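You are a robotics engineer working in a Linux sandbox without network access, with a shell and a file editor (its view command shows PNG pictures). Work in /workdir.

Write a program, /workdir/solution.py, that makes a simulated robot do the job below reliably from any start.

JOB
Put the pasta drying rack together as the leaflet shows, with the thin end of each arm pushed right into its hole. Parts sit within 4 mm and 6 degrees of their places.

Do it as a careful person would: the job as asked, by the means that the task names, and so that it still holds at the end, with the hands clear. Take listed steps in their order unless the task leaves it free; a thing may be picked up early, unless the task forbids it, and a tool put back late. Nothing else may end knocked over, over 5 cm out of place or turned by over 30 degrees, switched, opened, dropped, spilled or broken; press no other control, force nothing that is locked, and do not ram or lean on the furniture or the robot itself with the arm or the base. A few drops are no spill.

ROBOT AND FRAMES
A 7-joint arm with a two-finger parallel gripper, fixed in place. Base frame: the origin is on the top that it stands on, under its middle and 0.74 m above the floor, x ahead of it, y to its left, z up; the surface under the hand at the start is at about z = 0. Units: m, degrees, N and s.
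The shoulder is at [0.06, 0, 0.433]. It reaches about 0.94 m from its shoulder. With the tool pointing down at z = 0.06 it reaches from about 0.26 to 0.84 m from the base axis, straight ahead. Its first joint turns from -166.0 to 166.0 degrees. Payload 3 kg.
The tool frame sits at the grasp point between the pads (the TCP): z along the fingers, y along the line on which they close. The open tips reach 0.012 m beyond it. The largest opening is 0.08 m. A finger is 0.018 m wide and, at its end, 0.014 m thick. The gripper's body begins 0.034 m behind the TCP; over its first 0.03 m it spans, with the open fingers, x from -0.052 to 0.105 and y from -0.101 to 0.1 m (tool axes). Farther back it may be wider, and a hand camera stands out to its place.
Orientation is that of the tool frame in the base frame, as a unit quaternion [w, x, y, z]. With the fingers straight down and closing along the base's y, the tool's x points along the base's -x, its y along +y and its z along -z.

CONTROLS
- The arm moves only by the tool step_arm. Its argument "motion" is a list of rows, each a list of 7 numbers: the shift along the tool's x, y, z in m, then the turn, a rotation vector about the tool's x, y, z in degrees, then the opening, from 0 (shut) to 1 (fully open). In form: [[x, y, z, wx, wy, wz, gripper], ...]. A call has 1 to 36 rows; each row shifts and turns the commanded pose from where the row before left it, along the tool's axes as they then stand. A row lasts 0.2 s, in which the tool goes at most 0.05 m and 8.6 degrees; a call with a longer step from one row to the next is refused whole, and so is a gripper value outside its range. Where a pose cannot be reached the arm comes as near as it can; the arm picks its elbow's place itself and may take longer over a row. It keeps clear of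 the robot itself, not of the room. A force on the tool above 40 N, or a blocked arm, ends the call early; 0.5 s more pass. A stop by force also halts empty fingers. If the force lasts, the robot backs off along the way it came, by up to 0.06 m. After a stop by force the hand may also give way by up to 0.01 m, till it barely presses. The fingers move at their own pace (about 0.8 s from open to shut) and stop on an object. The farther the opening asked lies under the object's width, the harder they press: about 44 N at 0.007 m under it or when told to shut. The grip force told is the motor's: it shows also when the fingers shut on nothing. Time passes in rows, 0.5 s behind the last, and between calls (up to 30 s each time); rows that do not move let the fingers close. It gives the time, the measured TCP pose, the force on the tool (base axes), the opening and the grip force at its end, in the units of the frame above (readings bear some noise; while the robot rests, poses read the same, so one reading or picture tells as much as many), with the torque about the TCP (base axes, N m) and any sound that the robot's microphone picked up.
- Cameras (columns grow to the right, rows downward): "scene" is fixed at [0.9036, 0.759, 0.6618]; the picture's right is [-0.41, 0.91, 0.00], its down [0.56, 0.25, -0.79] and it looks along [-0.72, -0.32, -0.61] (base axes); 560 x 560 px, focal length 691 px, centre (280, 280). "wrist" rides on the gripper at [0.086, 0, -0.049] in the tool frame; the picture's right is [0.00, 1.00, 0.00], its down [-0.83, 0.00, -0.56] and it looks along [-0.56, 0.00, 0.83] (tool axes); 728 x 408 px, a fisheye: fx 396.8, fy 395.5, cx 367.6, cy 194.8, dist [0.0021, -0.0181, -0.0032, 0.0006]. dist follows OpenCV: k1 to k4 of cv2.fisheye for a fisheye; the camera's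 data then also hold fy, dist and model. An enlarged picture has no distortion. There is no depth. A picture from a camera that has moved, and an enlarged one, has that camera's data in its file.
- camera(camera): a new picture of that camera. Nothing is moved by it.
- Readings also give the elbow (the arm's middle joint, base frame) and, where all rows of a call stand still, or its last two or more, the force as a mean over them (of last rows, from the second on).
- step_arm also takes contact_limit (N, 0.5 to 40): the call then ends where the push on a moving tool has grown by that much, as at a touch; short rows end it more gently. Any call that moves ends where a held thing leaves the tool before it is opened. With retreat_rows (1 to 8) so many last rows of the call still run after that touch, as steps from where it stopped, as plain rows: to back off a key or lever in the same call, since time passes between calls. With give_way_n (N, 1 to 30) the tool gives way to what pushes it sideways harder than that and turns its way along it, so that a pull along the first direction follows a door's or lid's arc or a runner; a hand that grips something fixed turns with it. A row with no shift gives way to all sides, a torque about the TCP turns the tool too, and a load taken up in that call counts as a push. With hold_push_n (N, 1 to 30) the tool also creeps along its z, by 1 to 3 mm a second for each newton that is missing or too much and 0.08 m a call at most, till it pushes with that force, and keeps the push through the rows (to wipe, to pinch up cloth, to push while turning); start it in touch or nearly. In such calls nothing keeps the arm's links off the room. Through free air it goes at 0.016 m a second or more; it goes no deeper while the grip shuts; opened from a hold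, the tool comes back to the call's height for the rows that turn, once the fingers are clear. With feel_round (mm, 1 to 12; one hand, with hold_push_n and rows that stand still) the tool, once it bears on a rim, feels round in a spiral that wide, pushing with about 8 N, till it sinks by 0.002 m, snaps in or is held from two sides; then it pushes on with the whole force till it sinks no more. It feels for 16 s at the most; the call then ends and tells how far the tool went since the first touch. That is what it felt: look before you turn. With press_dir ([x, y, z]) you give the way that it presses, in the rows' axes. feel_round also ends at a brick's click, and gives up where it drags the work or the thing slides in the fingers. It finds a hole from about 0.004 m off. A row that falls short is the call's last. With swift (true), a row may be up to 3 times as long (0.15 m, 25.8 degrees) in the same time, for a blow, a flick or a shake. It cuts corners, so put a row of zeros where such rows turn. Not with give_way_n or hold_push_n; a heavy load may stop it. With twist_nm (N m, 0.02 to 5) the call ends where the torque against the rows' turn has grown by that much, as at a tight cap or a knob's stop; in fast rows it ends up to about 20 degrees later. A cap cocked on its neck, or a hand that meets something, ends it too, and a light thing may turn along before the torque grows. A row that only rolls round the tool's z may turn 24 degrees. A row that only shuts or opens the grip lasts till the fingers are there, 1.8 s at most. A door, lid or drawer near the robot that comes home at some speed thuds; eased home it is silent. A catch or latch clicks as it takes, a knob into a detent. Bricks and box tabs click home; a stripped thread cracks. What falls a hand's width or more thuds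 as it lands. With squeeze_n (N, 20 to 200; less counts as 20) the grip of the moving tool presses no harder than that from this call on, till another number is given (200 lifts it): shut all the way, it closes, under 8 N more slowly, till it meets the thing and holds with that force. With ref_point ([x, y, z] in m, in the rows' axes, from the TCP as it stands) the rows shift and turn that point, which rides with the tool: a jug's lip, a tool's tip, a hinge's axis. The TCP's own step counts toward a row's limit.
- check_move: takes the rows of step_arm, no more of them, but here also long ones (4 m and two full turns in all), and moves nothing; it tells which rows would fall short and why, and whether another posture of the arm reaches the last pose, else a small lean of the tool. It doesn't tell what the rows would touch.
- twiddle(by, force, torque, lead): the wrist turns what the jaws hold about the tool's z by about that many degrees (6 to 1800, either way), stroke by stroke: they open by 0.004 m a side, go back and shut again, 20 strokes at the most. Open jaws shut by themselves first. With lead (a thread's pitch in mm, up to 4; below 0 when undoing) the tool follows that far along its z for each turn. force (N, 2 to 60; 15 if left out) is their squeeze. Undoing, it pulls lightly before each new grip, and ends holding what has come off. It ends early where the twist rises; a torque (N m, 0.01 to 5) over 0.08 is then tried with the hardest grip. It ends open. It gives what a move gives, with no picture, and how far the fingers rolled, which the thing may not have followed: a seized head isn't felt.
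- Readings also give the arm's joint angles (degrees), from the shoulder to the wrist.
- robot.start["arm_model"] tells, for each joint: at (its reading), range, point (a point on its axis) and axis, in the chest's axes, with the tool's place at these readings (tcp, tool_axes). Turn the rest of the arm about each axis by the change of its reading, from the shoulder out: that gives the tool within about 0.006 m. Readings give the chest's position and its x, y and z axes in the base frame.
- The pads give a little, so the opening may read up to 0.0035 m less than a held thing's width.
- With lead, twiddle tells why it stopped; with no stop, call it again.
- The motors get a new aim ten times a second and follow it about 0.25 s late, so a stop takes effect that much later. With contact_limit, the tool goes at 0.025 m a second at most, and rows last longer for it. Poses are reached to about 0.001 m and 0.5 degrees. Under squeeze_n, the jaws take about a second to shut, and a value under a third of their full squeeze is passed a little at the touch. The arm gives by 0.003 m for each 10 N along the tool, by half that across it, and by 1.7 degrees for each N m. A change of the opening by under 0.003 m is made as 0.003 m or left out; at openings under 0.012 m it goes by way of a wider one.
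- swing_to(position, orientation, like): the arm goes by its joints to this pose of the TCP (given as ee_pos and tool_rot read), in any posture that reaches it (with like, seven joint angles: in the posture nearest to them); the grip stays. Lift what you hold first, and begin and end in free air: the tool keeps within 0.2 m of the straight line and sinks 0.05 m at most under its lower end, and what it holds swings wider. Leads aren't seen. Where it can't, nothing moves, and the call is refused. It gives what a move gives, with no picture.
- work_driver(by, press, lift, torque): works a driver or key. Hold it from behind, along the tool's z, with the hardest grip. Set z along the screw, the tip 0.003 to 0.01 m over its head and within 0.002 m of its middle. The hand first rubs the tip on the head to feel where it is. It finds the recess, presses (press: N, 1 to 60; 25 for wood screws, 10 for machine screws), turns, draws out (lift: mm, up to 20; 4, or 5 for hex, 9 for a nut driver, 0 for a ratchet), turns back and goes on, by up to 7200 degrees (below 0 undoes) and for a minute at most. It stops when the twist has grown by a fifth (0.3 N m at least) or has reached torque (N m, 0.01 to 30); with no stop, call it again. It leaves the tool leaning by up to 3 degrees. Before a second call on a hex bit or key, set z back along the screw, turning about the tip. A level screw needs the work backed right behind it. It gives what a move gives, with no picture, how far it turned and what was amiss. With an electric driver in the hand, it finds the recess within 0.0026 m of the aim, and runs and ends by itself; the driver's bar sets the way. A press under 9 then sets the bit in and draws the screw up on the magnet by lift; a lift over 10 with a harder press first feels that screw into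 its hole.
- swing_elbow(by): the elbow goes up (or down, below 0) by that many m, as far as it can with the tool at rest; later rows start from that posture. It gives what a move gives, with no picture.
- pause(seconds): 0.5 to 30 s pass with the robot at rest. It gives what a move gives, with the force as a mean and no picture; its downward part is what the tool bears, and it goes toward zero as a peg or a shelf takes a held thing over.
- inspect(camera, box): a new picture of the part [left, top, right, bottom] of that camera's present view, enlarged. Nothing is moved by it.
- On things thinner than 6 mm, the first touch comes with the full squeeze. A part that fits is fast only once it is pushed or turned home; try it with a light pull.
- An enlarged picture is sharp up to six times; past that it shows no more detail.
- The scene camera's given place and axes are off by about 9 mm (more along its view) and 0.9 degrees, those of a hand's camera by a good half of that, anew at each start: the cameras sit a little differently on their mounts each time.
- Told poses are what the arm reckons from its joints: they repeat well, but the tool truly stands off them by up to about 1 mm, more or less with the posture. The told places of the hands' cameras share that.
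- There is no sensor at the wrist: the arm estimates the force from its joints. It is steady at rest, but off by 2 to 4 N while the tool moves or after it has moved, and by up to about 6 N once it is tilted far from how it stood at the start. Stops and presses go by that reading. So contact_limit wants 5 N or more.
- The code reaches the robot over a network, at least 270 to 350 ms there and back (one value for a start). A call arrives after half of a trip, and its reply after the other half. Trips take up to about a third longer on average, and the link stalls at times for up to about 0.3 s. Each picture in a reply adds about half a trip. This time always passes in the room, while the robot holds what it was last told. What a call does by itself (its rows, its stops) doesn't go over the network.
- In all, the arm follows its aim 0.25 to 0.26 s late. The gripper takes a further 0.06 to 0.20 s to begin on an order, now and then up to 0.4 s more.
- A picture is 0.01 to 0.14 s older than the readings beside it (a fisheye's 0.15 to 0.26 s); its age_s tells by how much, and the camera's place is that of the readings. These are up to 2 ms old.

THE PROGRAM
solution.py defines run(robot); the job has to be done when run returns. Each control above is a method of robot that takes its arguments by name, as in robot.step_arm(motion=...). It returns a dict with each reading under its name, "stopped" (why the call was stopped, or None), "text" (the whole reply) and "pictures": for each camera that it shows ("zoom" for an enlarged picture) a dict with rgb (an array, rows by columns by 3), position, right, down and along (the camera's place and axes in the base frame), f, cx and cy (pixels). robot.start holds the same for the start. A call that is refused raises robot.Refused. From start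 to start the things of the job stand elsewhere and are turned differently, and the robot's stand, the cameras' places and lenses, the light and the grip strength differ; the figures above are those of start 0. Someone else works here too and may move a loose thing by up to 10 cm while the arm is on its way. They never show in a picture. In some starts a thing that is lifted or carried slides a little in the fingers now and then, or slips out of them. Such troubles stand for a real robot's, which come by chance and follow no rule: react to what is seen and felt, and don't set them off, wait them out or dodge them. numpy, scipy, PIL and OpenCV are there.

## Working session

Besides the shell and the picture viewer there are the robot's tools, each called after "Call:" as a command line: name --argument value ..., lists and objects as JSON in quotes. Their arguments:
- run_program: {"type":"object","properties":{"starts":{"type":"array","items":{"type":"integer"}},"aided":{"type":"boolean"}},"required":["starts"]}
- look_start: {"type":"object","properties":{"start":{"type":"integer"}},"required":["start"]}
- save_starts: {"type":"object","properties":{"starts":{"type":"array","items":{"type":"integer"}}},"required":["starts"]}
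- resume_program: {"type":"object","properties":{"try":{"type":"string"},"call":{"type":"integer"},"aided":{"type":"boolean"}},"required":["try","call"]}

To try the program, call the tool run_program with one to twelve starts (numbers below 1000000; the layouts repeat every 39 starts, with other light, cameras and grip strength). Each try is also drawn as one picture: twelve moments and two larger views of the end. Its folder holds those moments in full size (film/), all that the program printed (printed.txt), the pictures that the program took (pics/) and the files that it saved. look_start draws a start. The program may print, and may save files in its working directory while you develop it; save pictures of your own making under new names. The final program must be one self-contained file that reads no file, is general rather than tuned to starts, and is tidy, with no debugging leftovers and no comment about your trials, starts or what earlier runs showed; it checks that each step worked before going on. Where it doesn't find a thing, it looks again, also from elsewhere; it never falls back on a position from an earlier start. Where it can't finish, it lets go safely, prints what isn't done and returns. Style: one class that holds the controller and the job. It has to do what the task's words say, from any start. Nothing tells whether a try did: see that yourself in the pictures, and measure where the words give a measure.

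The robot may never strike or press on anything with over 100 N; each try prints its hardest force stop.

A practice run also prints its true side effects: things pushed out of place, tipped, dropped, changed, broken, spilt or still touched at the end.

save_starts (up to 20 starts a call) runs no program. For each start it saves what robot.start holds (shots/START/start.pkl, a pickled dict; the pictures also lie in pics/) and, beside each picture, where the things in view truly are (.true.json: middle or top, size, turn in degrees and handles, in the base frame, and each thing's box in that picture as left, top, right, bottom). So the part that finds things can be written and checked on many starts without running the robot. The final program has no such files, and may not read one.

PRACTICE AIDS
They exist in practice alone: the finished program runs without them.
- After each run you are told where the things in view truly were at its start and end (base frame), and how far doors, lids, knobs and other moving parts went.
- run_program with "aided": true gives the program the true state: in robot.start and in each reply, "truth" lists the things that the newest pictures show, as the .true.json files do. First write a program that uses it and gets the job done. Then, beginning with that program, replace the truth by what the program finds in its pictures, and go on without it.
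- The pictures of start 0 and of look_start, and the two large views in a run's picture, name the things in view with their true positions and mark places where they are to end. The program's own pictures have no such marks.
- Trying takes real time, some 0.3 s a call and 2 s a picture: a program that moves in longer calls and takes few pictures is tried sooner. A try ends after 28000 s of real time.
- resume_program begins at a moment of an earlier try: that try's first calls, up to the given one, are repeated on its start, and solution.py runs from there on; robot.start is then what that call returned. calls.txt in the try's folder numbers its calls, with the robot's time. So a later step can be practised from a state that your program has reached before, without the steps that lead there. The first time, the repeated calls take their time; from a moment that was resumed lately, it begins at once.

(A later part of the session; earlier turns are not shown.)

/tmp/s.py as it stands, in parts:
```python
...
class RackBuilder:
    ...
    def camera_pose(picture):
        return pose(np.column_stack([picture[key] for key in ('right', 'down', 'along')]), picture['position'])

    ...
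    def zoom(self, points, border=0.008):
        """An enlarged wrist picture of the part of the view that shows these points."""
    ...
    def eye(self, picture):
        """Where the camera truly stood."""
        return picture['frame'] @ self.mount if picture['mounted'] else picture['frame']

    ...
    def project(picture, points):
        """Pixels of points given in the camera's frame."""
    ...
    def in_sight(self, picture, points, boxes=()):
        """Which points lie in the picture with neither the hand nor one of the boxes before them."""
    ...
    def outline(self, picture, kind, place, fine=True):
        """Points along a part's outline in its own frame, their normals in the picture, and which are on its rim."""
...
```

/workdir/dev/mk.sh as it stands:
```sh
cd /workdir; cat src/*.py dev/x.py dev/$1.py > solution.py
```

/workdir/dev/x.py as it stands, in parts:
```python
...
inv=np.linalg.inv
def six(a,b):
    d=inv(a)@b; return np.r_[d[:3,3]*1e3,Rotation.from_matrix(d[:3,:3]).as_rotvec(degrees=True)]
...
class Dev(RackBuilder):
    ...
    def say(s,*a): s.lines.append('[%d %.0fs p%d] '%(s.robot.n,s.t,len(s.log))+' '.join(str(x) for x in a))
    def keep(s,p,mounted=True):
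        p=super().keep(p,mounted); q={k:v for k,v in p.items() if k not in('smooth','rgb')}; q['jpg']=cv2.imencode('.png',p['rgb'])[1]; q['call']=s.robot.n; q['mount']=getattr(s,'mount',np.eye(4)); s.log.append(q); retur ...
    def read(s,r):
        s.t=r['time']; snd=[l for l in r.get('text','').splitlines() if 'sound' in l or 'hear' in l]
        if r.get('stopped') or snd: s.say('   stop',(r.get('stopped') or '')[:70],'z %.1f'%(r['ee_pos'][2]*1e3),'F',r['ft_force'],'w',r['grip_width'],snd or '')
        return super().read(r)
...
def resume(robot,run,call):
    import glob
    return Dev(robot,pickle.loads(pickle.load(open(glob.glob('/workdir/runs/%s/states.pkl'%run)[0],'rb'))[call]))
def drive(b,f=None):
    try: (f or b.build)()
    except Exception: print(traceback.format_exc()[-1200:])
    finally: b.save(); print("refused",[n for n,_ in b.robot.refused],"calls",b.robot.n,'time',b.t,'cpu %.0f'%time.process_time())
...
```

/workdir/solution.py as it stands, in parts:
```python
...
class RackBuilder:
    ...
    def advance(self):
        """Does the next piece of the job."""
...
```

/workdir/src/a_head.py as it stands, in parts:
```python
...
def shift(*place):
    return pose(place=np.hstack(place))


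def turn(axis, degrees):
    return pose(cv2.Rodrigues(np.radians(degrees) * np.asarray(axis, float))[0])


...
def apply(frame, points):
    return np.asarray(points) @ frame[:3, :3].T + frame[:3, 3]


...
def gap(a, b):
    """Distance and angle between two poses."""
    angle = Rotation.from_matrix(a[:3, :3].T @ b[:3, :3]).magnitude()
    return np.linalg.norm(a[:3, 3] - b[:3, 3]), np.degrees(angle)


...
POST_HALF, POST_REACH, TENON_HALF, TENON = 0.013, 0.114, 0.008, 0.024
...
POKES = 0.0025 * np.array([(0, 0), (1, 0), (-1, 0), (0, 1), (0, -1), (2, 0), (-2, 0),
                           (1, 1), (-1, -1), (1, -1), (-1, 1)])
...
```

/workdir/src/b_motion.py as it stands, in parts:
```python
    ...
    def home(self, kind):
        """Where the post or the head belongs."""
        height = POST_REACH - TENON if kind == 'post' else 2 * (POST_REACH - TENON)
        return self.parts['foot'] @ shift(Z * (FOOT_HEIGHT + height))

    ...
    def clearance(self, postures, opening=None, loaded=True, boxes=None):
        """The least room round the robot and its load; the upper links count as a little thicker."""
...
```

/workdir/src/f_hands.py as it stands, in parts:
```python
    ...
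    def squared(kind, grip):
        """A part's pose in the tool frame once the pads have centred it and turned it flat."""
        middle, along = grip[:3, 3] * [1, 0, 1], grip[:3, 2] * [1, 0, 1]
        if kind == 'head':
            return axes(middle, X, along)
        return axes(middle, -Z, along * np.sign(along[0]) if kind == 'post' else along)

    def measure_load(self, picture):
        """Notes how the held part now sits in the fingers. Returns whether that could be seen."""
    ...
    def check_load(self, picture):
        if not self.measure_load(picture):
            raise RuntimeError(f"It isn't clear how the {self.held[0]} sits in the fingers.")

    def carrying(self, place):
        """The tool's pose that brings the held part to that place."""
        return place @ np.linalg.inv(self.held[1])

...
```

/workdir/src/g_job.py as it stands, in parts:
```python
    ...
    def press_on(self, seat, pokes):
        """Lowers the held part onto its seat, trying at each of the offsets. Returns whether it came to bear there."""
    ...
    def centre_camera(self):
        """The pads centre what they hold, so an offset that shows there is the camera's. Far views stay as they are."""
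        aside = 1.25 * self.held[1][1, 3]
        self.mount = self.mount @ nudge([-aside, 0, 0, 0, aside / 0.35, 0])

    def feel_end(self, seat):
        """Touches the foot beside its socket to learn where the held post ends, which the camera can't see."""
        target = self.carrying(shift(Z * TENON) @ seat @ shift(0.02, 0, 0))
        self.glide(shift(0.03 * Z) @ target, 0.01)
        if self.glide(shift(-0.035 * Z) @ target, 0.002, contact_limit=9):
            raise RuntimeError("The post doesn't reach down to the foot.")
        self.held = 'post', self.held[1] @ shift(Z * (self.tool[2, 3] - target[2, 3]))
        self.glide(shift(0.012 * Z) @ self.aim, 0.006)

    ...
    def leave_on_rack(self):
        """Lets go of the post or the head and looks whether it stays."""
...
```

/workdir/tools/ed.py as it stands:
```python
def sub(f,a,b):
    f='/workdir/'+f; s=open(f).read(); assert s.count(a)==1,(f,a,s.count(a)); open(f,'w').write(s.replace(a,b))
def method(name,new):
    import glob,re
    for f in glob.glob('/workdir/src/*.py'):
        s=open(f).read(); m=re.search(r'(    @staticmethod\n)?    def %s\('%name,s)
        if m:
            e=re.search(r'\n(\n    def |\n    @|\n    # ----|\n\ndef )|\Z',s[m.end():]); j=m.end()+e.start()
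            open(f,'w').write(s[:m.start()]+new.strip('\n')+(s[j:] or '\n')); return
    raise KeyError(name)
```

```bash
cd /workdir && sed -n 416,640p solution.py
```

```text
        """Whether the wrist stays out of the postures in which it is bent farthest."""
        return (postures[:, 5] < 2.3) & ((postures[:, 5] > -0.15) | (postures[:, 6] > 0.3))

    def choose(self, strokes, costs, opening=None, least=0.001, loaded=1, more_seeds=()):
        """Ranks ways to run one of several strokes (equally long lists of tool poses).

        Returns (stroke's number, posture at its first pose, cost), best first. The load
        is minded on the first `loaded` poses only.
        """
        if not len(strokes):
            return []
        strokes = np.array(strokes)
        seeds = [[*self.seeds(stroke[0]), *more_seeds] for stroke in strokes]
        which = np.repeat(np.arange(len(strokes)), [len(s) for s in seeds])
        postures, good = self.solve(strokes[which, 0], np.vstack(seeds), 25, 0.12)
        which, first = which[good], postures[good]
        postures, room, ease = first, np.full(len(first), np.inf), np.full(len(first), np.inf)
        for k in range(strokes.shape[1]):
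            if not len(which):
                return []
            postures, good = self.solve(strokes[which, k], postures, 6, 0.07)
            here = self.clearance(postures, opening, k < loaded)
            room = np.minimum(room, here)
            stiffness = np.linalg.svd(self.forward(postures)[1], compute_uv=False)[:, -1]
            spare = np.minimum(postures - self.limits[:, 0], self.limits[:, 1] - postures).min(1)
            ease = np.minimum(ease, np.minimum(stiffness / 0.12, spare / 0.35))
            good &= (here > (max(least, 0.008) if k == 0 else least)) & (ease > 0.2) & self.unfolded(postures)
            which, first, postures, room, ease = (a[good] for a in (which, first, postures, room, ease))
        cost = (np.asarray(costs)[which] + 2 * (1 - np.minimum(room / 0.012, 1)) ** 2
                + 3 * (1 - np.minimum(ease, 1)) ** 2 + 0.08 * np.linalg.norm(first - self.joints, axis=1)
                + 0.15 * first[:, 2] ** 2 + 0.05 * first[:, 4] ** 2)
        return [(which[k], first[k], cost[k]) for k in np.argsort(cost)]

    def detours(self, start, goal, count):
        """Random postures, mostly with the tool above the straight joint motion between two others."""
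        share, size, scatter = self.random.uniform([-0.5, 0, 0], [1.5, 1, 1], (count, 3)).T[..., None]
        postures = start + np.clip(share, 0, 1) * (goal - start)
        targets = self.forward(postures)[0]
        targets[:, :3, 3] += size ** 0.7 * self.random.uniform([-0.15, -0.15, 0.1], [0.15, 0.15, 0.4], (count, 3))
        postures = self.solve(targets, postures, 6, 0.1)[0] + scatter ** 2 * self.random.normal(0, 0.3, (count, 7))
        return np.clip(postures, self.limits[:, 0] + 0.1, self.limits[:, 1] - 0.1)

    def route(self, goal):
        """Postures through which straight joint motions lead to the goal, or None."""
        ends = np.array([self.joints, goal])
        end_room = self.clearance(ends)
        end_places = self.forward(ends)[0][:, :3, 3]
        widening = np.maximum(0.08, -10 * end_room)

        def is_free(a, b, wanted):
            postures = np.linspace(a, b, 2 + int(np.abs(a - b) @ [36, 36, 30, 24, 12, 12, 8]))
            away = np.linalg.norm(self.forward(postures)[0][:, None, :3, 3] - end_places, axis=2)
            needed = np.minimum(wanted, (np.minimum(end_room, wanted) - 0.003 + widening * away).min(1))
            return (self.clearance(postures[::6]) > needed[::6]).all() and (self.clearance(postures) > needed).all()

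        for wanted, count in ((0.03, 100), (0.03, 200), (0.015, 300), (0.006, 400)):
            if is_free(*ends, wanted):
                return [goal]
            nodes = self.detours(*ends, count)
            nodes = np.vstack([ends, nodes[(self.clearance(nodes) > wanted) & self.unfolded(nodes)]])
            lengths = np.linalg.norm((nodes[:, None] - nodes) * [1, 1, 0.8, 0.8, 0.4, 0.4, 0.3], axis=2) + 0.25
            lengths = lengths ** 1.3
            checked = set()
            while len(checked) < 2 * count:
                before = dijkstra(lengths, indices=1, return_predecessors=True)[1]
                if before[0] < 0:
                    break
                path = [0]
                while path[-1] != 1:
                    path.append(before[path[-1]])
                for a, b in zip(path, path[1:]):
                    if (a, b) not in checked:
                        checked.add((a, b))
                        if not is_free(nodes[a], nodes[b], wanted):
                            lengths[a, b] = lengths[b, a] = np.inf
                            suspects = [node for node in (a, b) if node > 1]
                            lengths[suspects] *= 1.3
                            lengths[:, suspects] *= 1.3
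                            break
                else:
                    return list(nodes[path[1:]])
        return None

    # ---- Moving ----

    def read(self, reply):
        w, x, y, z = reply['tool_rot']
        self.tool = pose(Rotation.from_quat([x, y, z, w]).as_matrix(), reply['ee_pos'])
        self.joints = np.radians(reply['joint angles'])
        self.width = reply['grip_width']
        if self.held and self.width < WIDTHS[self.held[0]] - 0.006:
            kind, self.held, self.aim = self.held[0], None, self.tool.copy()
            raise RuntimeError(f'The {kind} slipped out of the fingers.')
        return reply

    def run_rows(self, poses, **options):
        """Commands the tool through the poses. Returns whether it got to the last one."""
        rows, before = [], self.aim
        for target in poses:
            step = np.linalg.inv(before) @ target
            spin = Rotation.from_matrix(step[:3, :3]).as_rotvec(degrees=True)
            rows.append([*step[:3, 3].tolist(), *spin.tolist(), self.opening / FULL_OPENING])
            before = target
        for k in range(0, len(rows), 36):
            reply = self.read(self.robot.step_arm(motion=rows[k:k + 36], **options))
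            if reply['stopped']:
                break
        distance, angle = gap(self.tool, before)
        arrived = not reply['stopped'] and distance < 0.008 and angle < 3
        self.aim = before if arrived else self.tool.copy()
        return arrived

    def glide(self, target, step=0.02, **options):
        return self.run_rows(between(self.aim, target, step, 4) + [target], **options)

    def touch(self, target):
        """Goes to a pose, slowly for the last bit, and stops where it meets something."""
        way = between(self.aim, target, 0.001, 1)
        return self.run_rows(way[3:-7:4] + way[-7:] + [target], contact_limit=8)

    def set_opening(self, opening, **options):
        self.opening = opening
        self.run_rows([self.aim] * 2, **options)

    def swing(self, posture):
        """Goes to a posture by the joints, in pieces that keep the tool near a straight line and aren't refused."""
        places = self.forward(np.linspace(self.joints, posture, 9))[0][:, :3, 3]
        bow = np.linalg.norm(places - np.linspace(places[0], places[-1], 9), axis=1).max()
        dip = places[[0, -1], 2].min() - places[:, 2].min()
        span = np.abs(posture - self.joints).max()
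        if bow < 0.08 and dip < 0.025 and span < 2.4:
            target = self.forward(posture[None])[0][0]
            x, y, z, w = Rotation.from_matrix(target[:3, :3]).as_quat().tolist()
            with contextlib.suppress(self.robot.Refused):
                reply = self.read(self.robot.swing_to(position=target[:3, 3].tolist(), orientation=[w, x, y, z],
                                                      like=np.degrees(posture).tolist()))
                arrived = not reply['stopped'] and gap(self.tool, target)[0] < 0.008
                self.aim = target if arrived else self.tool.copy()
                if reply['stopped']:
                    raise RuntimeError('The arm was stopped on its way.')
                return arrived
        return span > 0.2 and self.swing((self.joints + posture) / 2) and self.swing(posture)

    def leave_mast(self):
        """Stretches the arm upward, by short steps that gain room, if it may be hooked round the mast.

        Where the robot refuses such steps, the hand first glides outward. Returns whether the arm came clear.
        """
        def near_mast():
            return self.clearance(self.joints[None], boxes=[MAST_BOX])[0] < -0.03

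        if not near_mast():
            return False
        steps = 0.17 * np.array(list(itertools.product(*[(0, -1, 1)] * 6, [0])))
        for _ in range(25):
            goals = np.clip(self.joints + steps, self.limits[:, 0] + 0.05, self.limits[:, 1] - 0.05)
            room = np.mean([np.minimum(self.clearance(postures), 0.04)
                            for postures in np.linspace(self.joints, goals, 4)[1:]], axis=0)
            costs = np.abs(goals[:, [1, 3]] - [0, 0.35]).sum(1) + 0.1 * np.abs(steps).sum(1) - 100 * room
            better = [goals[k] for k in np.argsort(costs)[:20:4] if costs[k] < costs[0]]
            if not better:
                break
            if not any(self.swing(goal) for goal in better):
                self.glide(shift(0.015 * unit(self.aim[:3, 3])) @ self.aim, contact_limit=8)
        return not near_mast()

    def go(self, strokes, costs, travel=None, **options):
        """Takes the tool to the start of the best stroke and lets it settle there.

        The fingers are set to `travel` first, if that is given. Returns the stroke's number, or None.
        """
        ranked = self.choose(strokes, costs, more_seeds=[self.joints], **options)
        if ranked and travel not in (None, self.opening):
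            self.set_opening(travel)
        for number, posture, _ in ranked[:2] + ranked[2::max(1, len(ranked) // 4)]:
            path = self.route(posture)
            if path is not None and all(self.swing(step) for step in path):
                self.read(self.robot.pause(seconds=0.5))
                return number
        return self.go(strokes, costs, **options) if ranked and self.leave_mast() else None

    # ---- Pictures ----

    @staticmethod
    def camera_pose(picture):
        return pose(np.column_stack([picture[key] for key in ('right', 'down', 'along')]), picture['position'])

    def keep(self, picture, mounted=True):
        """Adds the camera's pose, the hand's state and a smoothed copy to a picture.

        The wrist camera's pose is derived from the tool's, so that what is seen agrees with what is commanded.
        """
        frame = self.tool @ self.wrist if mounted else self.camera_pose(picture)
        smooth = cv2.GaussianBlur(picture['rgb'].astype(np.float32), (0, 0), 0.8)
        return dict(picture, frame=frame, smooth=smooth, width=self.width, load=self.held, mounted=mounted)

    def picture(self):
        return self.keep(self.robot.camera(camera='wrist')['pictures']['wrist'])

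    def zoom(self, points, border=0.008):
        """An enlarged wrist picture of the part of the view that shows these points."""
        seen = apply(np.linalg.inv(self.tool @ self.wrist @ self.mount), points)
        pixels = self.project(self.lens, seen)
        size = np.array(self.lens['rgb'].shape[1::-1])
        reach = np.ptp(np.clip(pixels, 0, size), axis=0).max() / 2 + border * self.lens['f'] / seen[:, 2].mean()
        reach = np.clip(reach, 40, size[1] / 2)
        middle = np.clip((pixels.min(0) + pixels.max(0)) / 2, reach, size - reach)
        box = np.r_[middle - reach, middle + reach].round().astype(int).tolist()
        return self.keep(self.robot.inspect(camera='wrist', box=box)['pictures']['zoom'])

    def eye(self, picture):
        """Where the camera truly stood."""
        return picture['frame'] @ self.mount if picture['mounted'] else picture['frame']

    def hand_in(self, picture):
        return picture['frame'] @ np.linalg.inv(self.wrist)

    @staticmethod
    def project(picture, points):
        """Pixels of points given in the camera's frame."""
        flat = points[..., :2] / np.maximum(points[..., 2:], 1e-4)
        if 'dist' in picture:
            radius = np.linalg.norm(flat, axis=-1, keepdims=True) + 1e-9
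            angle = np.arctan(radius)
            flat = flat * angle * np.polyval([*picture['dist'][::-1], 1], angle ** 2) / radius
```

```bash
cd /workdir && cp solution.py bak/solution_063.py && cat > dev/post.py <<'E'
def run(robot):
    b=Dev(robot)
    def f():
        for _ in range(8):
            try: b.advance()
            except b.setbacks as e: print(e); b.stale=True
            if b.fixed or b.robot.n>80: break
    drive(b,f)
E
sh dev/mk.sh post; sed -n 1,60p src/d_find.py
```

```text
    # ---- Finding things by their colours ----

    def along_sight(self, picture, points, height):
        """The points slid along their lines of sight to that height."""
        eye = self.eye(picture)[:3, 3]
        return eye + (points - eye) * (eye[2] - height) / (eye[2] - points[..., 2:])

    @staticmethod
    def materials(picture, colours):
        """How much each of some colours from a picture looks like table, board, pale and dark wood and cloth."""
        sample = np.log(picture['smooth'][::4, ::4].reshape(-1, 3) + 2)
        low, high = np.percentile(sample[:, 1], [55, 85])
        white = np.median(sample[(sample[:, 1] >= low) & (sample[:, 1] <= high)], axis=0)
        red, green, blue = (np.log(colours + 2) - white).transpose(2, 0, 1)
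        warmth = red - blue
        wood = ramp(warmth, 0.15, 0.3) * ramp(green - blue, 0.08, 0.16) * ramp(red - green, -0.1, 0)
        pale = ramp(green + 4 * (2 * green - red - blue), -0.6, -0.2)
        table = ramp(np.abs(warmth), 0.2, 0.1) * ramp(green, -0.6, -0.35)
        board = ramp(warmth, -0.06, -0.14) * ramp(green, -1.5, -1.1) * ramp(green - blue, 0.1, 0)
        cloth = ramp(green - red, 0.1, 0.2) * ramp(green - blue, 0.05, 0.15)
        return np.float32(np.dstack([table, board, wood * pale, wood * (1 - pale), cloth]))

    def board_on_table(self, picture):
        """The picture in greys, with the table light, the board dark and all else halfway."""
        greys = cv2.GaussianBlur(self.materials(picture, picture['smooth']) @ np.float32([100, -100, 0, 0, 0]),
                                 (0, 0), 1.5)
        return dict(picture, smooth=np.dstack([greys] * 3))

    def chart(self, picture, frame, reach, cell, boxes=()):
        """Maps of the materials that show on a square of a level plane."""
        side = np.arange(-round(reach / cell), round(reach / cell) + 1) * cell
        points = apply(frame, np.dstack([*np.meshgrid(side, side), np.zeros((len(side),) * 2)]))
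        pixels = np.float32(self.project(picture, apply(np.linalg.inv(self.eye(picture)), points)))
        shown = self.in_sight(picture, self.along_sight(picture, points.reshape(-1, 3), 0), boxes)
        colours = cv2.remap(picture['smooth'], pixels[..., 0], pixels[..., 1], cv2.INTER_LINEAR)
        return self.materials(picture, colours) * shown.reshape(len(side), -1, 1)

    @staticmethod
    def search(maps, cell, pattern, angles):
        """How well a pattern matches the maps at each cell, and at which angle it does best."""
        reach = max(np.hypot(*np.abs(np.reshape(box, (2, 2))).max(1)) for box, _ in pattern)
        x, y = np.meshgrid(*[np.arange(-int(reach / cell) - 1, int(reach / cell) + 2) * cell] * 2)
        best, best_angle = np.full(maps.shape[:2], -np.inf), np.zeros(maps.shape[:2])
        for angle in angles:
            c, s = np.cos(np.radians(angle)), np.sin(np.radians(angle))
            u, v, kernel = c * x + s * y, c * y - s * x, 0
            for (left, right, near, far), weights in pattern:
                inside = ramp(np.minimum(np.minimum(u - left, right - u), np.minimum(v - near, far - v)),
                              -cell / 2, cell / 2)
                kernel += np.float32(inside[..., None] / inside.sum() * weights)
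            score = sum(cv2.filter2D(maps[..., k], -1, kernel[..., k], borderType=cv2.BORDER_CONSTANT)
                        for k in range(4) if kernel[..., k].any())
            best_angle[score > best], best = angle, np.maximum(score, best)
        return best, best_angle

    def matches(self, kind, picture, frame, reach, boxes=()):
        """Where round a frame a thing's pattern matches, best first. The poses' x runs along the pattern's."""
        height, cell, angles = SEARCHES[kind]
        frame = frame @ shift(Z * height)
```

Call:
run_program --starts '[240]' --aided true

```text
start 240: the program ran to its end; ended at 86 s after 38 calls; force stops 0; side effects: none; picture: runs/064_start240/film.png
truly, at the start (base frame, m): rack foot middle [0.247, 0.519, 0.029], turned 45.0 degrees; rack post middle [0.017, 0.509, 0.025], turned 129.0 degrees; rack head middle [0.168, 0.67, 0.036], turned -156.0 degrees; rack arm middle [0.141, 0.421, 0.029], turned -45.0 degrees; rack arm middle [0.109, 0.389, 0.029], turned -45.0 degrees; rack arm middle [0.077, 0.357, 0.029], turned -45.0 degrees; rack arm middle [0.045, 0.325, 0.029], turned -45.0 degrees; rack arm middle [0.347, 0.625, 0.029], turned -45.0 degrees; rack arm middle [0.379, 0.656, 0.029], turned -45.0 degrees; rack arm middle [0.411, 0.688, 0.029], turned -45.0 degrees; rack arm middle [0.443, 0.72, 0.029], turned -45.0 degrees; drying rack board middle [0.212, 0.554, 0.014], turned 45.0 degrees
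truly, at the end (base frame, m): rack foot middle [0.247, 0.519, 0.029], turned 45.0 degrees; rack post middle [0.247, 0.519, 0.136], turned 135.0 degrees; rack head middle [0.168, 0.67, 0.036], turned -156.0 degrees; rack arm middle [0.141, 0.421, 0.029], turned -45.0 degrees; rack arm middle [0.109, 0.389, 0.029], turned -45.0 degrees; rack arm middle [0.077, 0.357, 0.029], turned -45.0 degrees; rack arm middle [0.045, 0.325, 0.029], turned -45.0 degrees; rack arm middle [0.347, 0.625, 0.029], turned -45.0 degrees; rack arm middle [0.379, 0.656, 0.029], turned -45.0 degrees; rack arm middle [0.411, 0.688, 0.029], turned -45.0 degrees; rack arm middle [0.443, 0.72, 0.029], turned -45.0 degrees; drying rack board middle [0.212, 0.554, 0.014], turned 45.0 degrees; green t-shirt middle [0.076, 0.83, 0.032], its own corners (two of the hem, then the upper outer ends) [[0.135, 0.777, 0.001], [0.078, 0.822, 0.001], [0.111, 0.934, 0.001], [0.06, 0.737, 0.001]], the middle of its top edge [0.033, 0.905, 0.005], 21% lying open
refused [] calls 38 time 85.0 cpu 20
```

```bash
cd /workdir && cp bak/solution_063.py solution.py && cat runs/064_start240/trace.txt; cat runs/063_start240/pics/034_zoom.json; echo; cat runs/063_start240/pics/029_wrist.json; echo; grep -n "def best_fit" -A28 src/*.py | cut -d- -f3- ; ls tools; ls runs/064_start240/pics/*.png
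```

```text
[0 0s p0] take_stock
[11 18s p4]    stock ['foot', 'post', 'head'] 8 fixed set() set() mount [ 0.1 -4.6  5.4 -0.3 -0.4  0.8]
[11 18s p4] take_hold post
[15 36s p5]    fit look_closely post 0.93 [ 0.   0.4 -0.  -0.   0.  -0. ]
[18 45s p5]    held True 0.0257 [20.  0. 11.  0. 76.  0.] [-0.17  0.1   0.03]
[19 47s p5] mount_post
[22 51s p6]    fit measure_load post 0.97 [ 0.4  0.6  0.   0.2 -0.2  0. ]
[22 51s p6]    fit mount_post foot 0.87 [ 0.6 -0.1  0.1 -0.   0.   0.1]
[26 58s p7]    fit measure_load post 0.98 [ 0.2  0.1  0.   0.  -0.2  0. ]
[26 58s p7] feel_end
[28 66s p7]    stop stopped in row 19: the force on the tool changed by as much as was ask z 182.1 F [-2.6, -0.9, -0.8] w 0.0257 
[29 67s p7]    grip [19.8  0.  10.6  0.  76.   0. ]
[29 67s p7] press_on
[31 74s p7]    stop stopped in row 22: the force on the tool changed by as much as was ask z 158.0 F [-1.9, -1.6, -1.9] w 0.0257 
[34 78s p7] check_rack
[38 85s p8]    fit measure_head head 0.07 [-0.4  0.  -0.  -0.  -0.  -0.4]
[38 85s p8]    fit measure_post post 0.96 [-0.5  0.8  0.5  0.1  0.1  0. ]
{"position": [0.2998, 0.4643, 0.165], "right": [-0.7163, -0.6977, 0.0059], "down": [0.2397, -0.2382, 0.9412], "along": [-0.6553, 0.6756, 0.3379], "f": 567.8, "cx": 358.6, "cy": 343.5, "age_s": 0.224}
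{"position": [0.2488, 0.5174, 0.3099], "right": [0.0007, -1.0, -0.0045], "down": [-0.9975, -0.0011, 0.0706], "along": [-0.0706, 0.0043, -0.9975], "f": 396.8, "cx": 367.6, "cy": 194.8, "fy": 395.5, "dist": [0.0021, -0.0181, -0.0032, 0.0006], "model": "fisheye", "age_s": 0.205}
src/d_find.py:114:    def best_fit(self, kind, guesses, pictures, reach, spread, boxes=()):
        """Of the fits from several guesses, the likeliest first, the one that explains most, and its support."""
        fits = [self.fit([(kind, guess, spread)], pictures, reach, boxes)[0] for guess in guesses]
        merits = [(support - 0.35 - 0.002 * rank) * count for rank, (_, support, count) in enumerate(fits)]
        return fits[np.argmax(merits)][:2] if fits else (None, 0)

    def fit_lying(self, kind, guesses, pictures, reach, boxes=()):
        """The best fit of a loose part: flat on what is known to be under it, unless it clearly lies otherwise."""
        if kind not in ('post', 'arm'):
            return self.best_fit(kind, guesses, pictures, reach, SPREADS[kind], boxes)
        flat = self.best_fit(kind, [guess for guess in guesses if abs(guess[2, 2]) < 0.02], pictures, reach,
                             SPREADS[kind], boxes)
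        free = flat if flat[1] > 0.75 else self.best_fit(kind, guesses, pictures, reach, SPREADS['aslant'], boxes)
        if free[1] < flat[1] + 0.08:
            return flat
        height, tilt = middle_of(kind, free[0])[2], abs(free[0][2, 2]) * ARM_LENGTH / 2
        differs = flat[0] is None or abs(height - middle_of(kind, flat[0])[2]) + tilt > 0.007
        sunk = max(0, ARM_RADIUS + tilt - height)
        return (shift(sunk * Z) @ free[0], free[1]) if differs and sunk < (0.004 if flat[1] > 0.5 else 0.009) else flat

    def spot(self, kind, pictures, count=1):
        """Finds up to so many more parts of a kind."""
        found = []
        for picture in pictures:
            known = [(k, place) for k, place in self.things() if kind != 'foot' and (k != 'foot' or kind == 'head')]
            masks = self.boxes(known + [(kind, place) for place in found], 0.002)
            masks.append((self.board @ LEAFLET_BOX[0], LEAFLET_BOX[1], -0.01))
            matches = [match for match in self.matches(kind, picture, self.board @ shift(0, -0.1, 0), 0.6, masks)
                       if TABLE_Y[0] < apply(np.linalg.inv(self.board), match[:3, 3])[1] < TABLE_Y[1]]
b10.py
b11.py
b12.py
b2.py
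b207.py
b3.py
b4.py
b5.py
b6.py
b7.py
b8.py
b9.py
bd.py
cal1.py
cal2.py
cal3.py
can.py
cl.py
cmp.py
col.py
col2.py
dry.py
ed.py
en.py
env.py
feas.py
fin.py
fs.py
gap.py
gapset.py
hand.py
hd.py
hole.py
hs.py
hset.py
hull.py
ih.py
ih2.py
ih3.py
k1.py
lat.py
lc.py
leaf.py
lg.py
lm.py
m.py
mont.py
off.py
ov.py
roll.py
sch.py
sm.py
sp.py
st.py
st2.py
summ.py
top.py
tru.py
why.py
why2.py
yaw.py
runs/064_start240/pics/000_scene.png
runs/064_start240/pics/000_wrist.png
runs/064_start240/pics/001_scene.png
runs/064_start240/pics/006_wrist.png
runs/064_start240/pics/010_wrist.png
runs/064_start240/pics/014_wrist.png
runs/064_start240/pics/019_wrist.png
runs/064_start240/pics/029_wrist.png
runs/064_start240/pics/034_zoom.png
runs/064_start240/pics/049_zoom.png
```

```bash
cd /workdir && cat > tools/p240.py <<'E'
import sys,json,pickle,glob
src=''.join(open(f).read() for f in sorted(glob.glob('/workdir/src/*.py')))+open('/workdir/dev/x.py').read()
exec(src)
class R:
    Refused=KeyError; start={}
st=pickle.load(open('runs/064_start240/states.pkl','rb'))
def load(run,name,b):
    p=json.load(open(f'runs/{run}/pics/{name}.json')); p['rgb']=cv2.imread(f'runs/{run}/pics/{name}.png')[...,::-1].copy()
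    b.tool=b.camera_pose(p)@inv(b.wrist)
    return b.keep(p)
def draw(b,p,places):
    im=p['rgb'][...,::-1].copy()
    for pl,c in places:
        pts,_,_=b.outline(p,'post',pl); px=b.project(p,apply(inv(b.eye(p))@pl,pts)); sh=b.in_sight(dict(p,load=None),apply(pl,pts))
        for q in px[sh]: cv2.circle(im,tuple(np.round(q).astype(int)),1,c,-1)
    s=min(730/im.shape[1],520/im.shape[0]); im=cv2.resize(im,None,fx=s,fy=s); c=np.zeros((520,730,3),np.uint8); c[:im.shape[0],:im.shape[1]]=im; return c
if __name__=='__main__':
    rows=[]
    for run in('064_start240','063_start240'):
        b=Dev(R(),pickle.loads(st[19])); taken=b.held; ims=[]
        for name in('029_wrist','034_zoom'):
            p=load(run,name,b); before=b.tool@b.held[1]
            ok=b.measure_load(p); print(run,name,ok,six(np.eye(4),b.held[1]))
            ims.append(draw(b,p,[(before,(0,0,255)),(b.tool@b.held[1],(0,255,0))]))
            if name=='029_wrist': b.centre_camera(); b.held=taken
        print('\n'.join(b.lines)); rows.append(np.hstack(ims))
    cv2.imwrite('/tmp/p240.png',np.vstack(rows))
E
python tools/p240.py
```

```text
064_start240 029_wrist True [20.43  0.63 10.39  0.14 75.77 -0.11]
064_start240 034_zoom True [20.39  0.14 10.52  0.01 75.77 -0.01]
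[19 47s p1]    fit measure_load post 0.97 [ 0.4  0.6  0.   0.2 -0.2  0. ]
[19 47s p2]    fit measure_load post 0.98 [ 0.2  0.1  0.   0.  -0.2  0. ]
063_start240 029_wrist True [20.45  0.44 10.29  0.65 75.63 -0.51]
063_start240 034_zoom True [22.25  0.66  2.98 -0.82 98.9   0.79]
[19 47s p1]    fit measure_load post 0.98 [ 0.5  0.4  0.   0.8 -0.3  0. ]
[19 47s p2]    fit measure_load post 0.03 [ 2.  -1.8  0.   0.3  0.3 -0. ]
[19 47s p2]    fit measure_load post 0.98 [ 8.   0.7 -0.  -1.  22.9  0.1]
```

View /tmp/p240.png

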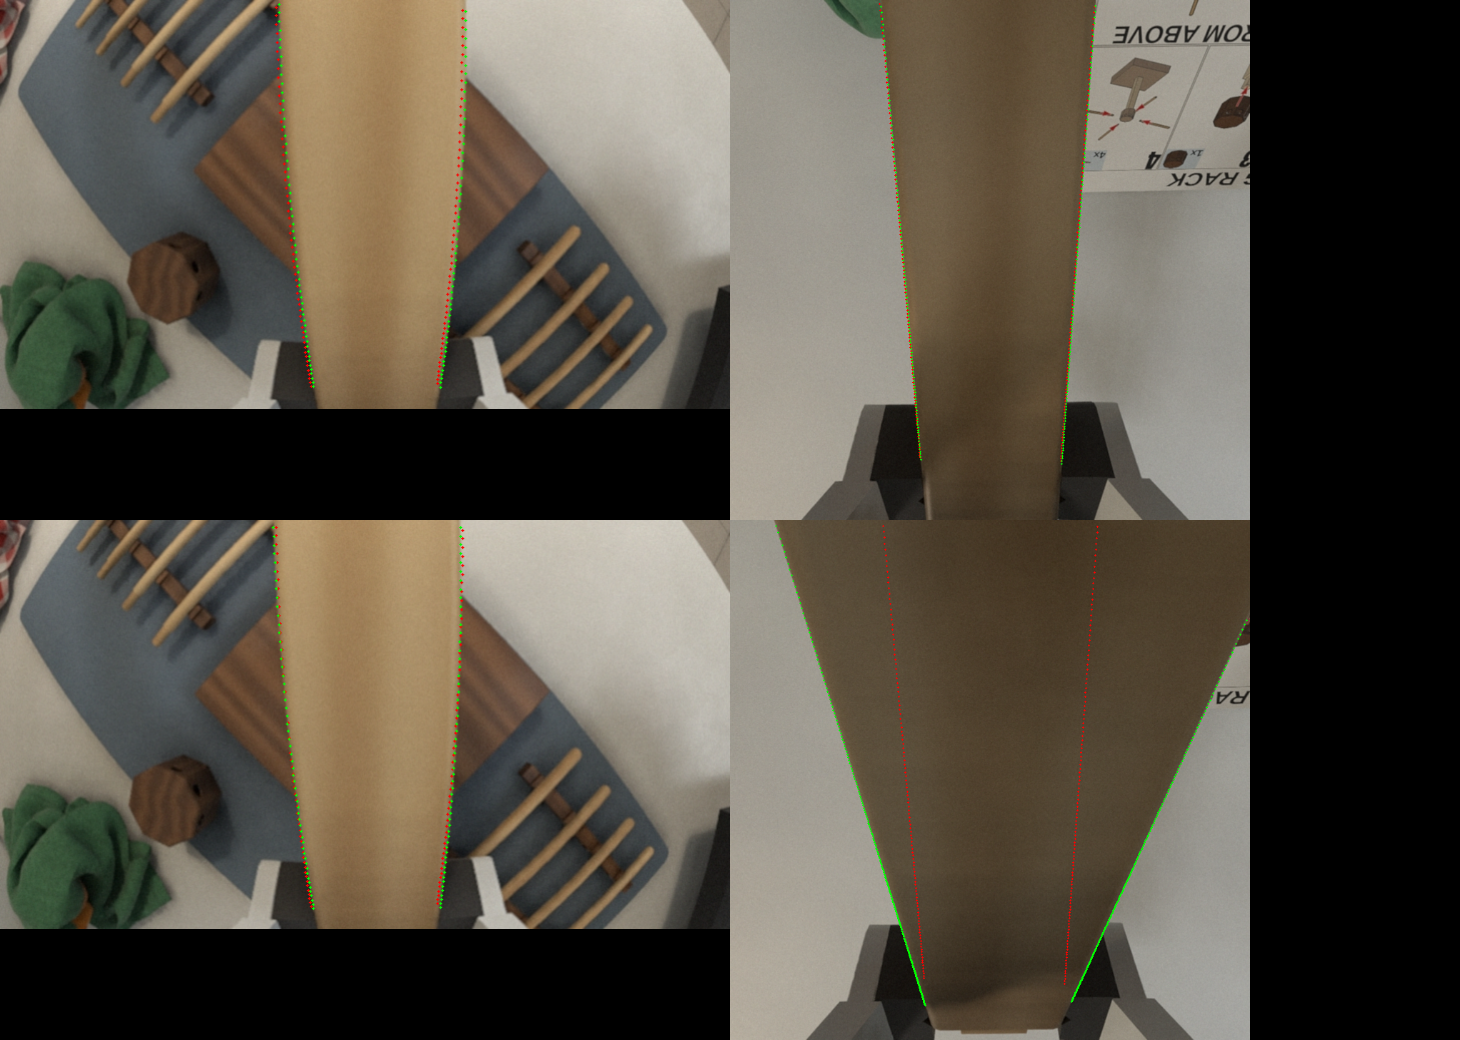

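```bash
cd /workdir && cat > dev/post2.py <<'E'
def run(robot):
    b=resume(robot,'064_start240',19); b.robot.n=26
    b.read(robot.start); b.aim=b.tool.copy(); Dev.VERB=1
    def f():
        taken=b.held
        seats=[b.home('post') @ turn(Z, 90 * k) @ turn(X, 180) for k in range(4)]
        seat=min(seats,key=lambda s:gap(b.carrying(s),b.tool)[1])
        b.check_load(b.zoom(apply(b.tool @ b.held[1], [-0.02 * Z, 0.07 * Z]), 0.02))
        b.held=('post', b.squared(*b.held)); b.say('grip',six(np.eye(4),b.held[1]),'q',np.degrees(b.joints))
        g=b.glide
        def glide(*a,**k):
            r=g(*a,**k); b.say('q',np.degrees(b.joints).round(),'room',b.clearance(b.joints[None],loaded=False).round(4))
            t=b.robot.camera(camera='scene'); b.say([(x['centre'],x.get('size')) for x in t['truth'] if x['name']=='rack post']); return r
        b.glide=glide
        try: b.feel_end(seat); b.press_on(seat,POKES[:1])
        finally: del b.glide
    drive(b,f)
E
sh dev/mk.sh post2
```

```text
(no output)
```

Call:
resume_program --try "063_start240" --call 26 --aided true

```text
start 240: the program ran to its end; ended at 72 s after 15 calls; force stops 1, the hardest at 50 N; side effects: dr post is still touched; picture: runs/065_start240/film.png
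truly, at the start (base frame, m): rack foot middle [0.247, 0.519, 0.029], turned 45.0 degrees; rack post middle [0.017, 0.509, 0.025], turned 129.0 degrees; rack head middle [0.168, 0.67, 0.036], turned -156.0 degrees; rack arm middle [0.141, 0.421, 0.029], turned -45.0 degrees; rack arm middle [0.109, 0.389, 0.029], turned -45.0 degrees; rack arm middle [0.077, 0.357, 0.029], turned -45.0 degrees; rack arm middle [0.045, 0.325, 0.029], turned -45.0 degrees; rack arm middle [0.347, 0.625, 0.029], turned -45.0 degrees; rack arm middle [0.379, 0.656, 0.029], turned -45.0 degrees; rack arm middle [0.411, 0.688, 0.029], turned -45.0 degrees; rack arm middle [0.443, 0.72, 0.029], turned -45.0 degrees; drying rack board middle [0.212, 0.554, 0.014], turned 45.0 degrees
truly, at the end (base frame, m): rack foot middle [0.247, 0.519, 0.029], turned 45.0 degrees; rack post middle [0.262, 0.502, 0.195], turned 135.0 degrees; rack head middle [0.168, 0.67, 0.036], turned -156.0 degrees; rack arm middle [0.347, 0.625, 0.029], turned -45.0 degrees; rack arm middle [0.379, 0.656, 0.029], turned -45.0 degrees; rack arm middle [0.411, 0.688, 0.029], turned -45.0 degrees; rack arm middle [0.443, 0.72, 0.029], turned -45.0 degrees; drying rack board middle [0.212, 0.554, 0.014], turned 45.0 degrees; green t-shirt middle [0.076, 0.83, 0.032], its own corners (two of the hem, then the upper outer ends) [[0.135, 0.777, 0.001], [0.078, 0.822, 0.001], [0.111, 0.934, 0.001], [0.06, 0.737, 0.001]], the middle of its top edge [0.033, 0.905, 0.005], 21% lying open
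refused [] calls 41 time 71.8 cpu 3
```

```bash
cd /workdir && cp bak/solution_063.py solution.py && cat runs/065_start240/trace.txt; python - <<'E'
import cv2,glob,numpy as np
fs=sorted(glob.glob('runs/065_start240/pics/*scene.png'))[-6:]
print(fs)
a=[cv2.resize(cv2.imread(f)[60:380,0:400],None,fx=1.3,fy=1.3,interpolation=cv2.INTER_CUBIC) for f in fs]
cv2.imwrite('/tmp/f240.png',np.vstack([np.hstack(a[:3]),np.hstack(a[3:])]))
E
```

```text
[27 55s p1]    fit measure_load post 0.02 [ 1.3 -2.1  0.   0.3  0.7 -0. ]
[27 55s p1]    fit measure_load post 0.98 [ 8.   1.1 -0.  -1.1 23.   0.1]
[27 55s p1] grip [22.25  0.    2.97  0.   98.94  0.  ] q [  45.4   27.9    5.8  126.7   88.    71.9 -153.1]
[27 55s p1] feel_end
[28 60s p1]    stop stopped in row 6: the force on the tool passed its limit at 50 N (the  z 231.2 F [-0.3, -3.6, 3.2] w 0.0257 
[28 60s p1]       rows 7 False err [-17.6  -2.8  14.1   0.7   8.8   0.3]
[28 60s p1] q [  39.   36.    7.  123.   90.   86. -158.] room [0.06]
[29 60s p1] [([0.278, 0.489, 0.153], [0.026, 0.026, 0.228])]
[30 62s p1]    stop stopped in row 4: the force on the tool changed by as much as was aske z 231.2 F [-1.2, -3.1, 2.7] w 0.0257 
[30 62s p1]       rows 44 False err [-81.8  -2.6  24.    0.9   8.9  -0. ]
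[30 62s p1] q [  39.   36.    8.  123.   90.   86. -159.] room [0.06]
[31 62s p1] [([0.278, 0.489, 0.153], [0.026, 0.026, 0.228])]
[32 64s p1]       rows 3 True err [ 0.6  0.6 -0.2 -0.5 -0.8 -0. ]
[32 64s p1] q [  39.   35.    8.  124.   89.   86. -158.] room [0.07]
[33 64s p1] [([0.278, 0.49, 0.164], [0.026, 0.026, 0.228])]
[33 64s p1]    grip [71.2  0.  -4.7  0.  98.9  0. ]
[33 64s p1] press_on
[34 66s p1]       rows 4 True err [ 0.4  1.  -0.8 -0.6 -0.8  0.3]
[34 66s p1] q [  37.   40.   10.  121.   90.   94. -160.] room [0.06]
[35 66s p1] [([0.261, 0.503, 0.161], [0.026, 0.026, 0.228])]
[36 68s p1]    stop stopped in row 4: the force on the tool changed by as much as was aske z 240.0 F [0.4, -2.7, 0.2] w 0.0257 
[36 68s p1]       rows 25 False err [-44.2  -0.    7.2  -0.6  -0.8   0.3]
[36 68s p1] q [  37.   40.   10.  121.   90.   94. -160.] room [0.06]
[37 68s p1] [([0.261, 0.504, 0.158], [0.026, 0.026, 0.228])]
[38 70s p1]       rows 2 True err [ 0.5  1.  -0.3 -0.2 -0.1  0.1]
[38 70s p1] q [  37.   40.   10.  122.   90.   93. -160.] room [0.07]
[39 70s p1] [([0.261, 0.502, 0.161], [0.026, 0.026, 0.228])]
[40 72s p1]       rows 5 True err [ 0.5  0.4 -0.4 -0.1 -0.2  0. ]
[40 72s p1] q [  36.   34.   11.  124.   91.   93. -158.] room [0.1]
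[41 72s p1] [([0.262, 0.502, 0.195], [0.026, 0.026, 0.228])]
['runs/065_start240/pics/041_scene.png', 'runs/065_start240/pics/043_scene.png', 'runs/065_start240/pics/045_scene.png', 'runs/065_start240/pics/047_scene.png', 'runs/065_start240/pics/049_scene.png', 'runs/065_start240/pics/051_scene.png']
```

View /tmp/f240.png

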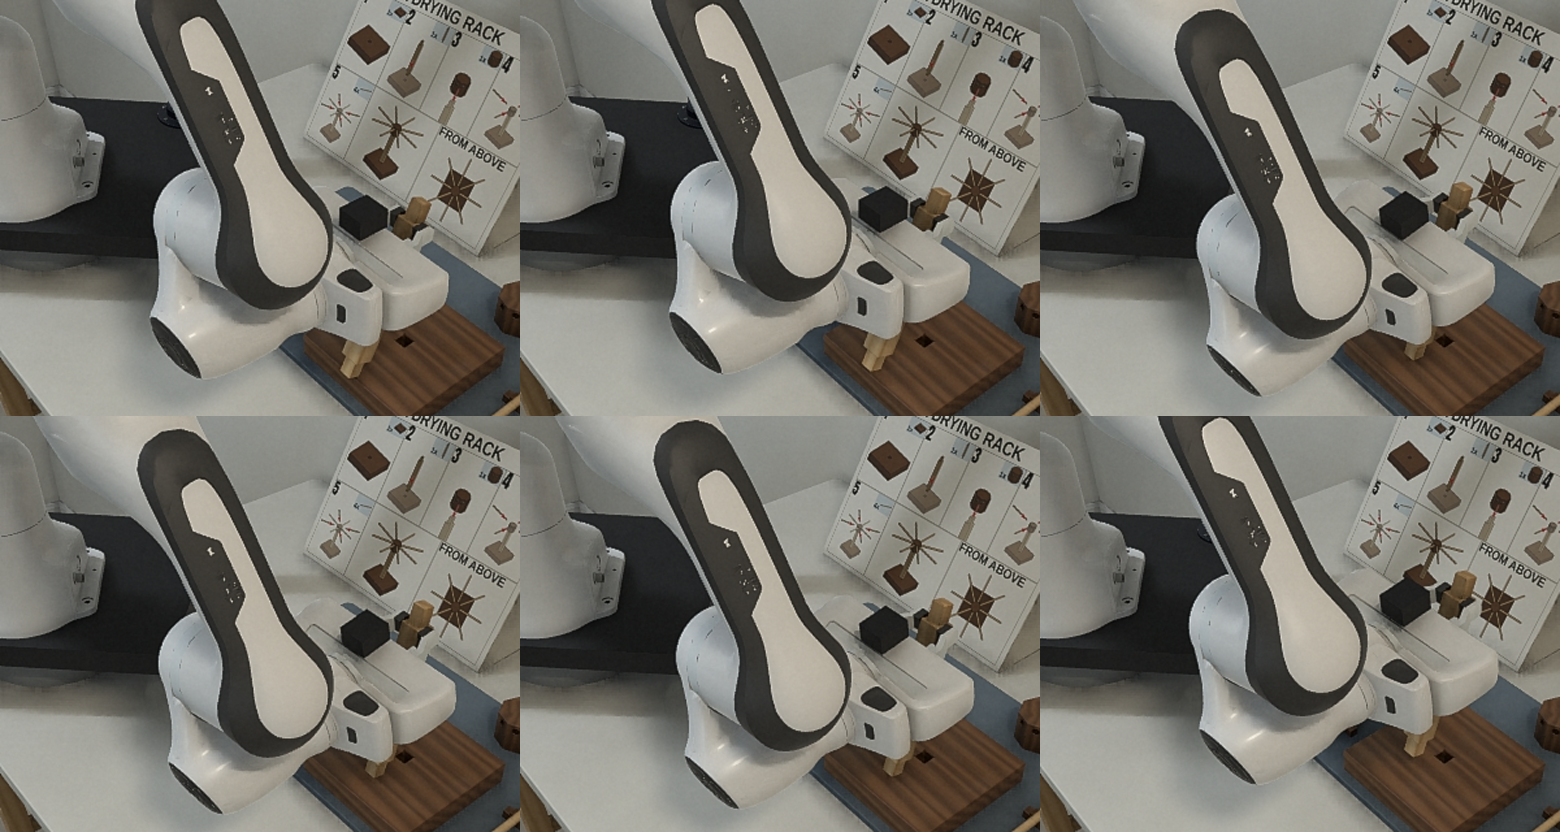

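```bash
cd /workdir && python - <<'E'
exec(open('tools/ed.py').read())
sub('src/g_job.py','''        """Touches the foot beside its socket to learn where the held post ends, which the camera can't see."""
        target = self.carrying(shift(Z * TENON) @ seat @ shift(0.02, 0, 0))
        self.glide(shift(0.03 * Z) @ target, 0.01)
''','''        """Touches the foot beside its socket to learn where the held post ends, which the camera can't see.

        The slow descent begins so high that the post may have slid as far as the fingers can hold it.
        """
        target = self.carrying(shift(Z * TENON) @ seat @ shift(0.02, 0, 0))
        self.glide(shift(0.085 * Z) @ target, 0.01)
''')
E
diff -r src bak/src_063; cat > dev/post2.py <<'E'
def run(robot):
    b=resume(robot,'064_start240',19); b.robot.n=26
    b.read(robot.start); b.aim=b.tool.copy(); Dev.VERB=1
    def f():
        taken=b.held
        seats=[b.home('post') @ turn(Z, 90 * k) @ turn(X, 180) for k in range(4)]
        seat=min(seats,key=lambda s:gap(b.carrying(s),b.tool)[1])
        b.check_load(b.zoom(apply(b.tool @ b.held[1], [-0.02 * Z, 0.07 * Z]), 0.02))
        b.held=('post', b.squared(*b.held)); b.say('grip',six(np.eye(4),b.held[1]),'q',np.degrees(b.joints))
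        b.feel_end(seat)
        t=b.robot.camera(camera='scene'); b.say([x['centre'] for x in t['truth'] if x['name']=='rack post'],(b.tool@b.held[1])[:3,3].round(4).tolist())
        ok=b.press_on(seat,POKES); print('in',ok)
        if ok: b.leave_on_rack(); print(b.fixed)
    drive(b,f)
E
sh dev/mk.sh post2
```

```text
diff -r src/g_job.py bak/src_063/g_job.py
31,34c31
<         """Touches the foot beside its socket to learn where the held post ends, which the camera can't see.
< 
<         The slow descent begins so high that the post may have slid as far as the fingers can hold it.
<         """
---
>         """Touches the foot beside its socket to learn where the held post ends, which the camera can't see."""
36c33
<         self.glide(shift(0.085 * Z) @ target, 0.01)
---
>         self.glide(shift(0.03 * Z) @ target, 0.01)
```

Call:
resume_program --try "063_start240" --call 26 --aided true

```text
start 240: the program ran to its end; ended at 94 s after 20 calls; force stops 0; side effects: none; picture: runs/066_start240/film.png
truly, at the start (base frame, m): rack foot middle [0.247, 0.519, 0.029], turned 45.0 degrees; rack post middle [0.017, 0.509, 0.025], turned 129.0 degrees; rack head middle [0.168, 0.67, 0.036], turned -156.0 degrees; rack arm middle [0.141, 0.421, 0.029], turned -45.0 degrees; rack arm middle [0.109, 0.389, 0.029], turned -45.0 degrees; rack arm middle [0.077, 0.357, 0.029], turned -45.0 degrees; rack arm middle [0.045, 0.325, 0.029], turned -45.0 degrees; rack arm middle [0.347, 0.625, 0.029], turned -45.0 degrees; rack arm middle [0.379, 0.656, 0.029], turned -45.0 degrees; rack arm middle [0.411, 0.688, 0.029], turned -45.0 degrees; rack arm middle [0.443, 0.72, 0.029], turned -45.0 degrees; drying rack board middle [0.212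, 0.554, 0.014], turned 45.0 degrees
truly, at the end (base frame, m): rack foot middle [0.247, 0.519, 0.029], turned 45.0 degrees; rack post middle [0.247, 0.519, 0.136], turned 135.0 degrees; rack head middle [0.168, 0.67, 0.036], turned -156.0 degrees; rack arm middle [0.141, 0.421, 0.029], turned -45.0 degrees; rack arm middle [0.109, 0.389, 0.029], turned -45.0 degrees; rack arm middle [0.077, 0.357, 0.029], turned -45.0 degrees; rack arm middle [0.045, 0.325, 0.029], turned -45.0 degrees; rack arm middle [0.347, 0.625, 0.029], turned -45.0 degrees; rack arm middle [0.379, 0.656, 0.029], turned -45.0 degrees; rack arm middle [0.411, 0.688, 0.029], turned -45.0 degrees; rack arm middle [0.443, 0.72, 0.029], turned -45.0 degrees; drying rack board middle [0.212, 0.554, 0.014], turned 45.0 degrees; green t-shirt middle [0.076, 0.83, 0.032], its own corners (two of the hem, then the upper outer ends) [[0.135, 0.777, 0.001], [0.078, 0.822, 0.001], [0.111, 0.934, 0.001], [0.06, 0.737, 0.001]], the middle of its top edge [0.033, 0.905, 0.005], 21% lying open
in True
{'post'}
refused [] calls 46 time 93.1 cpu 5
```

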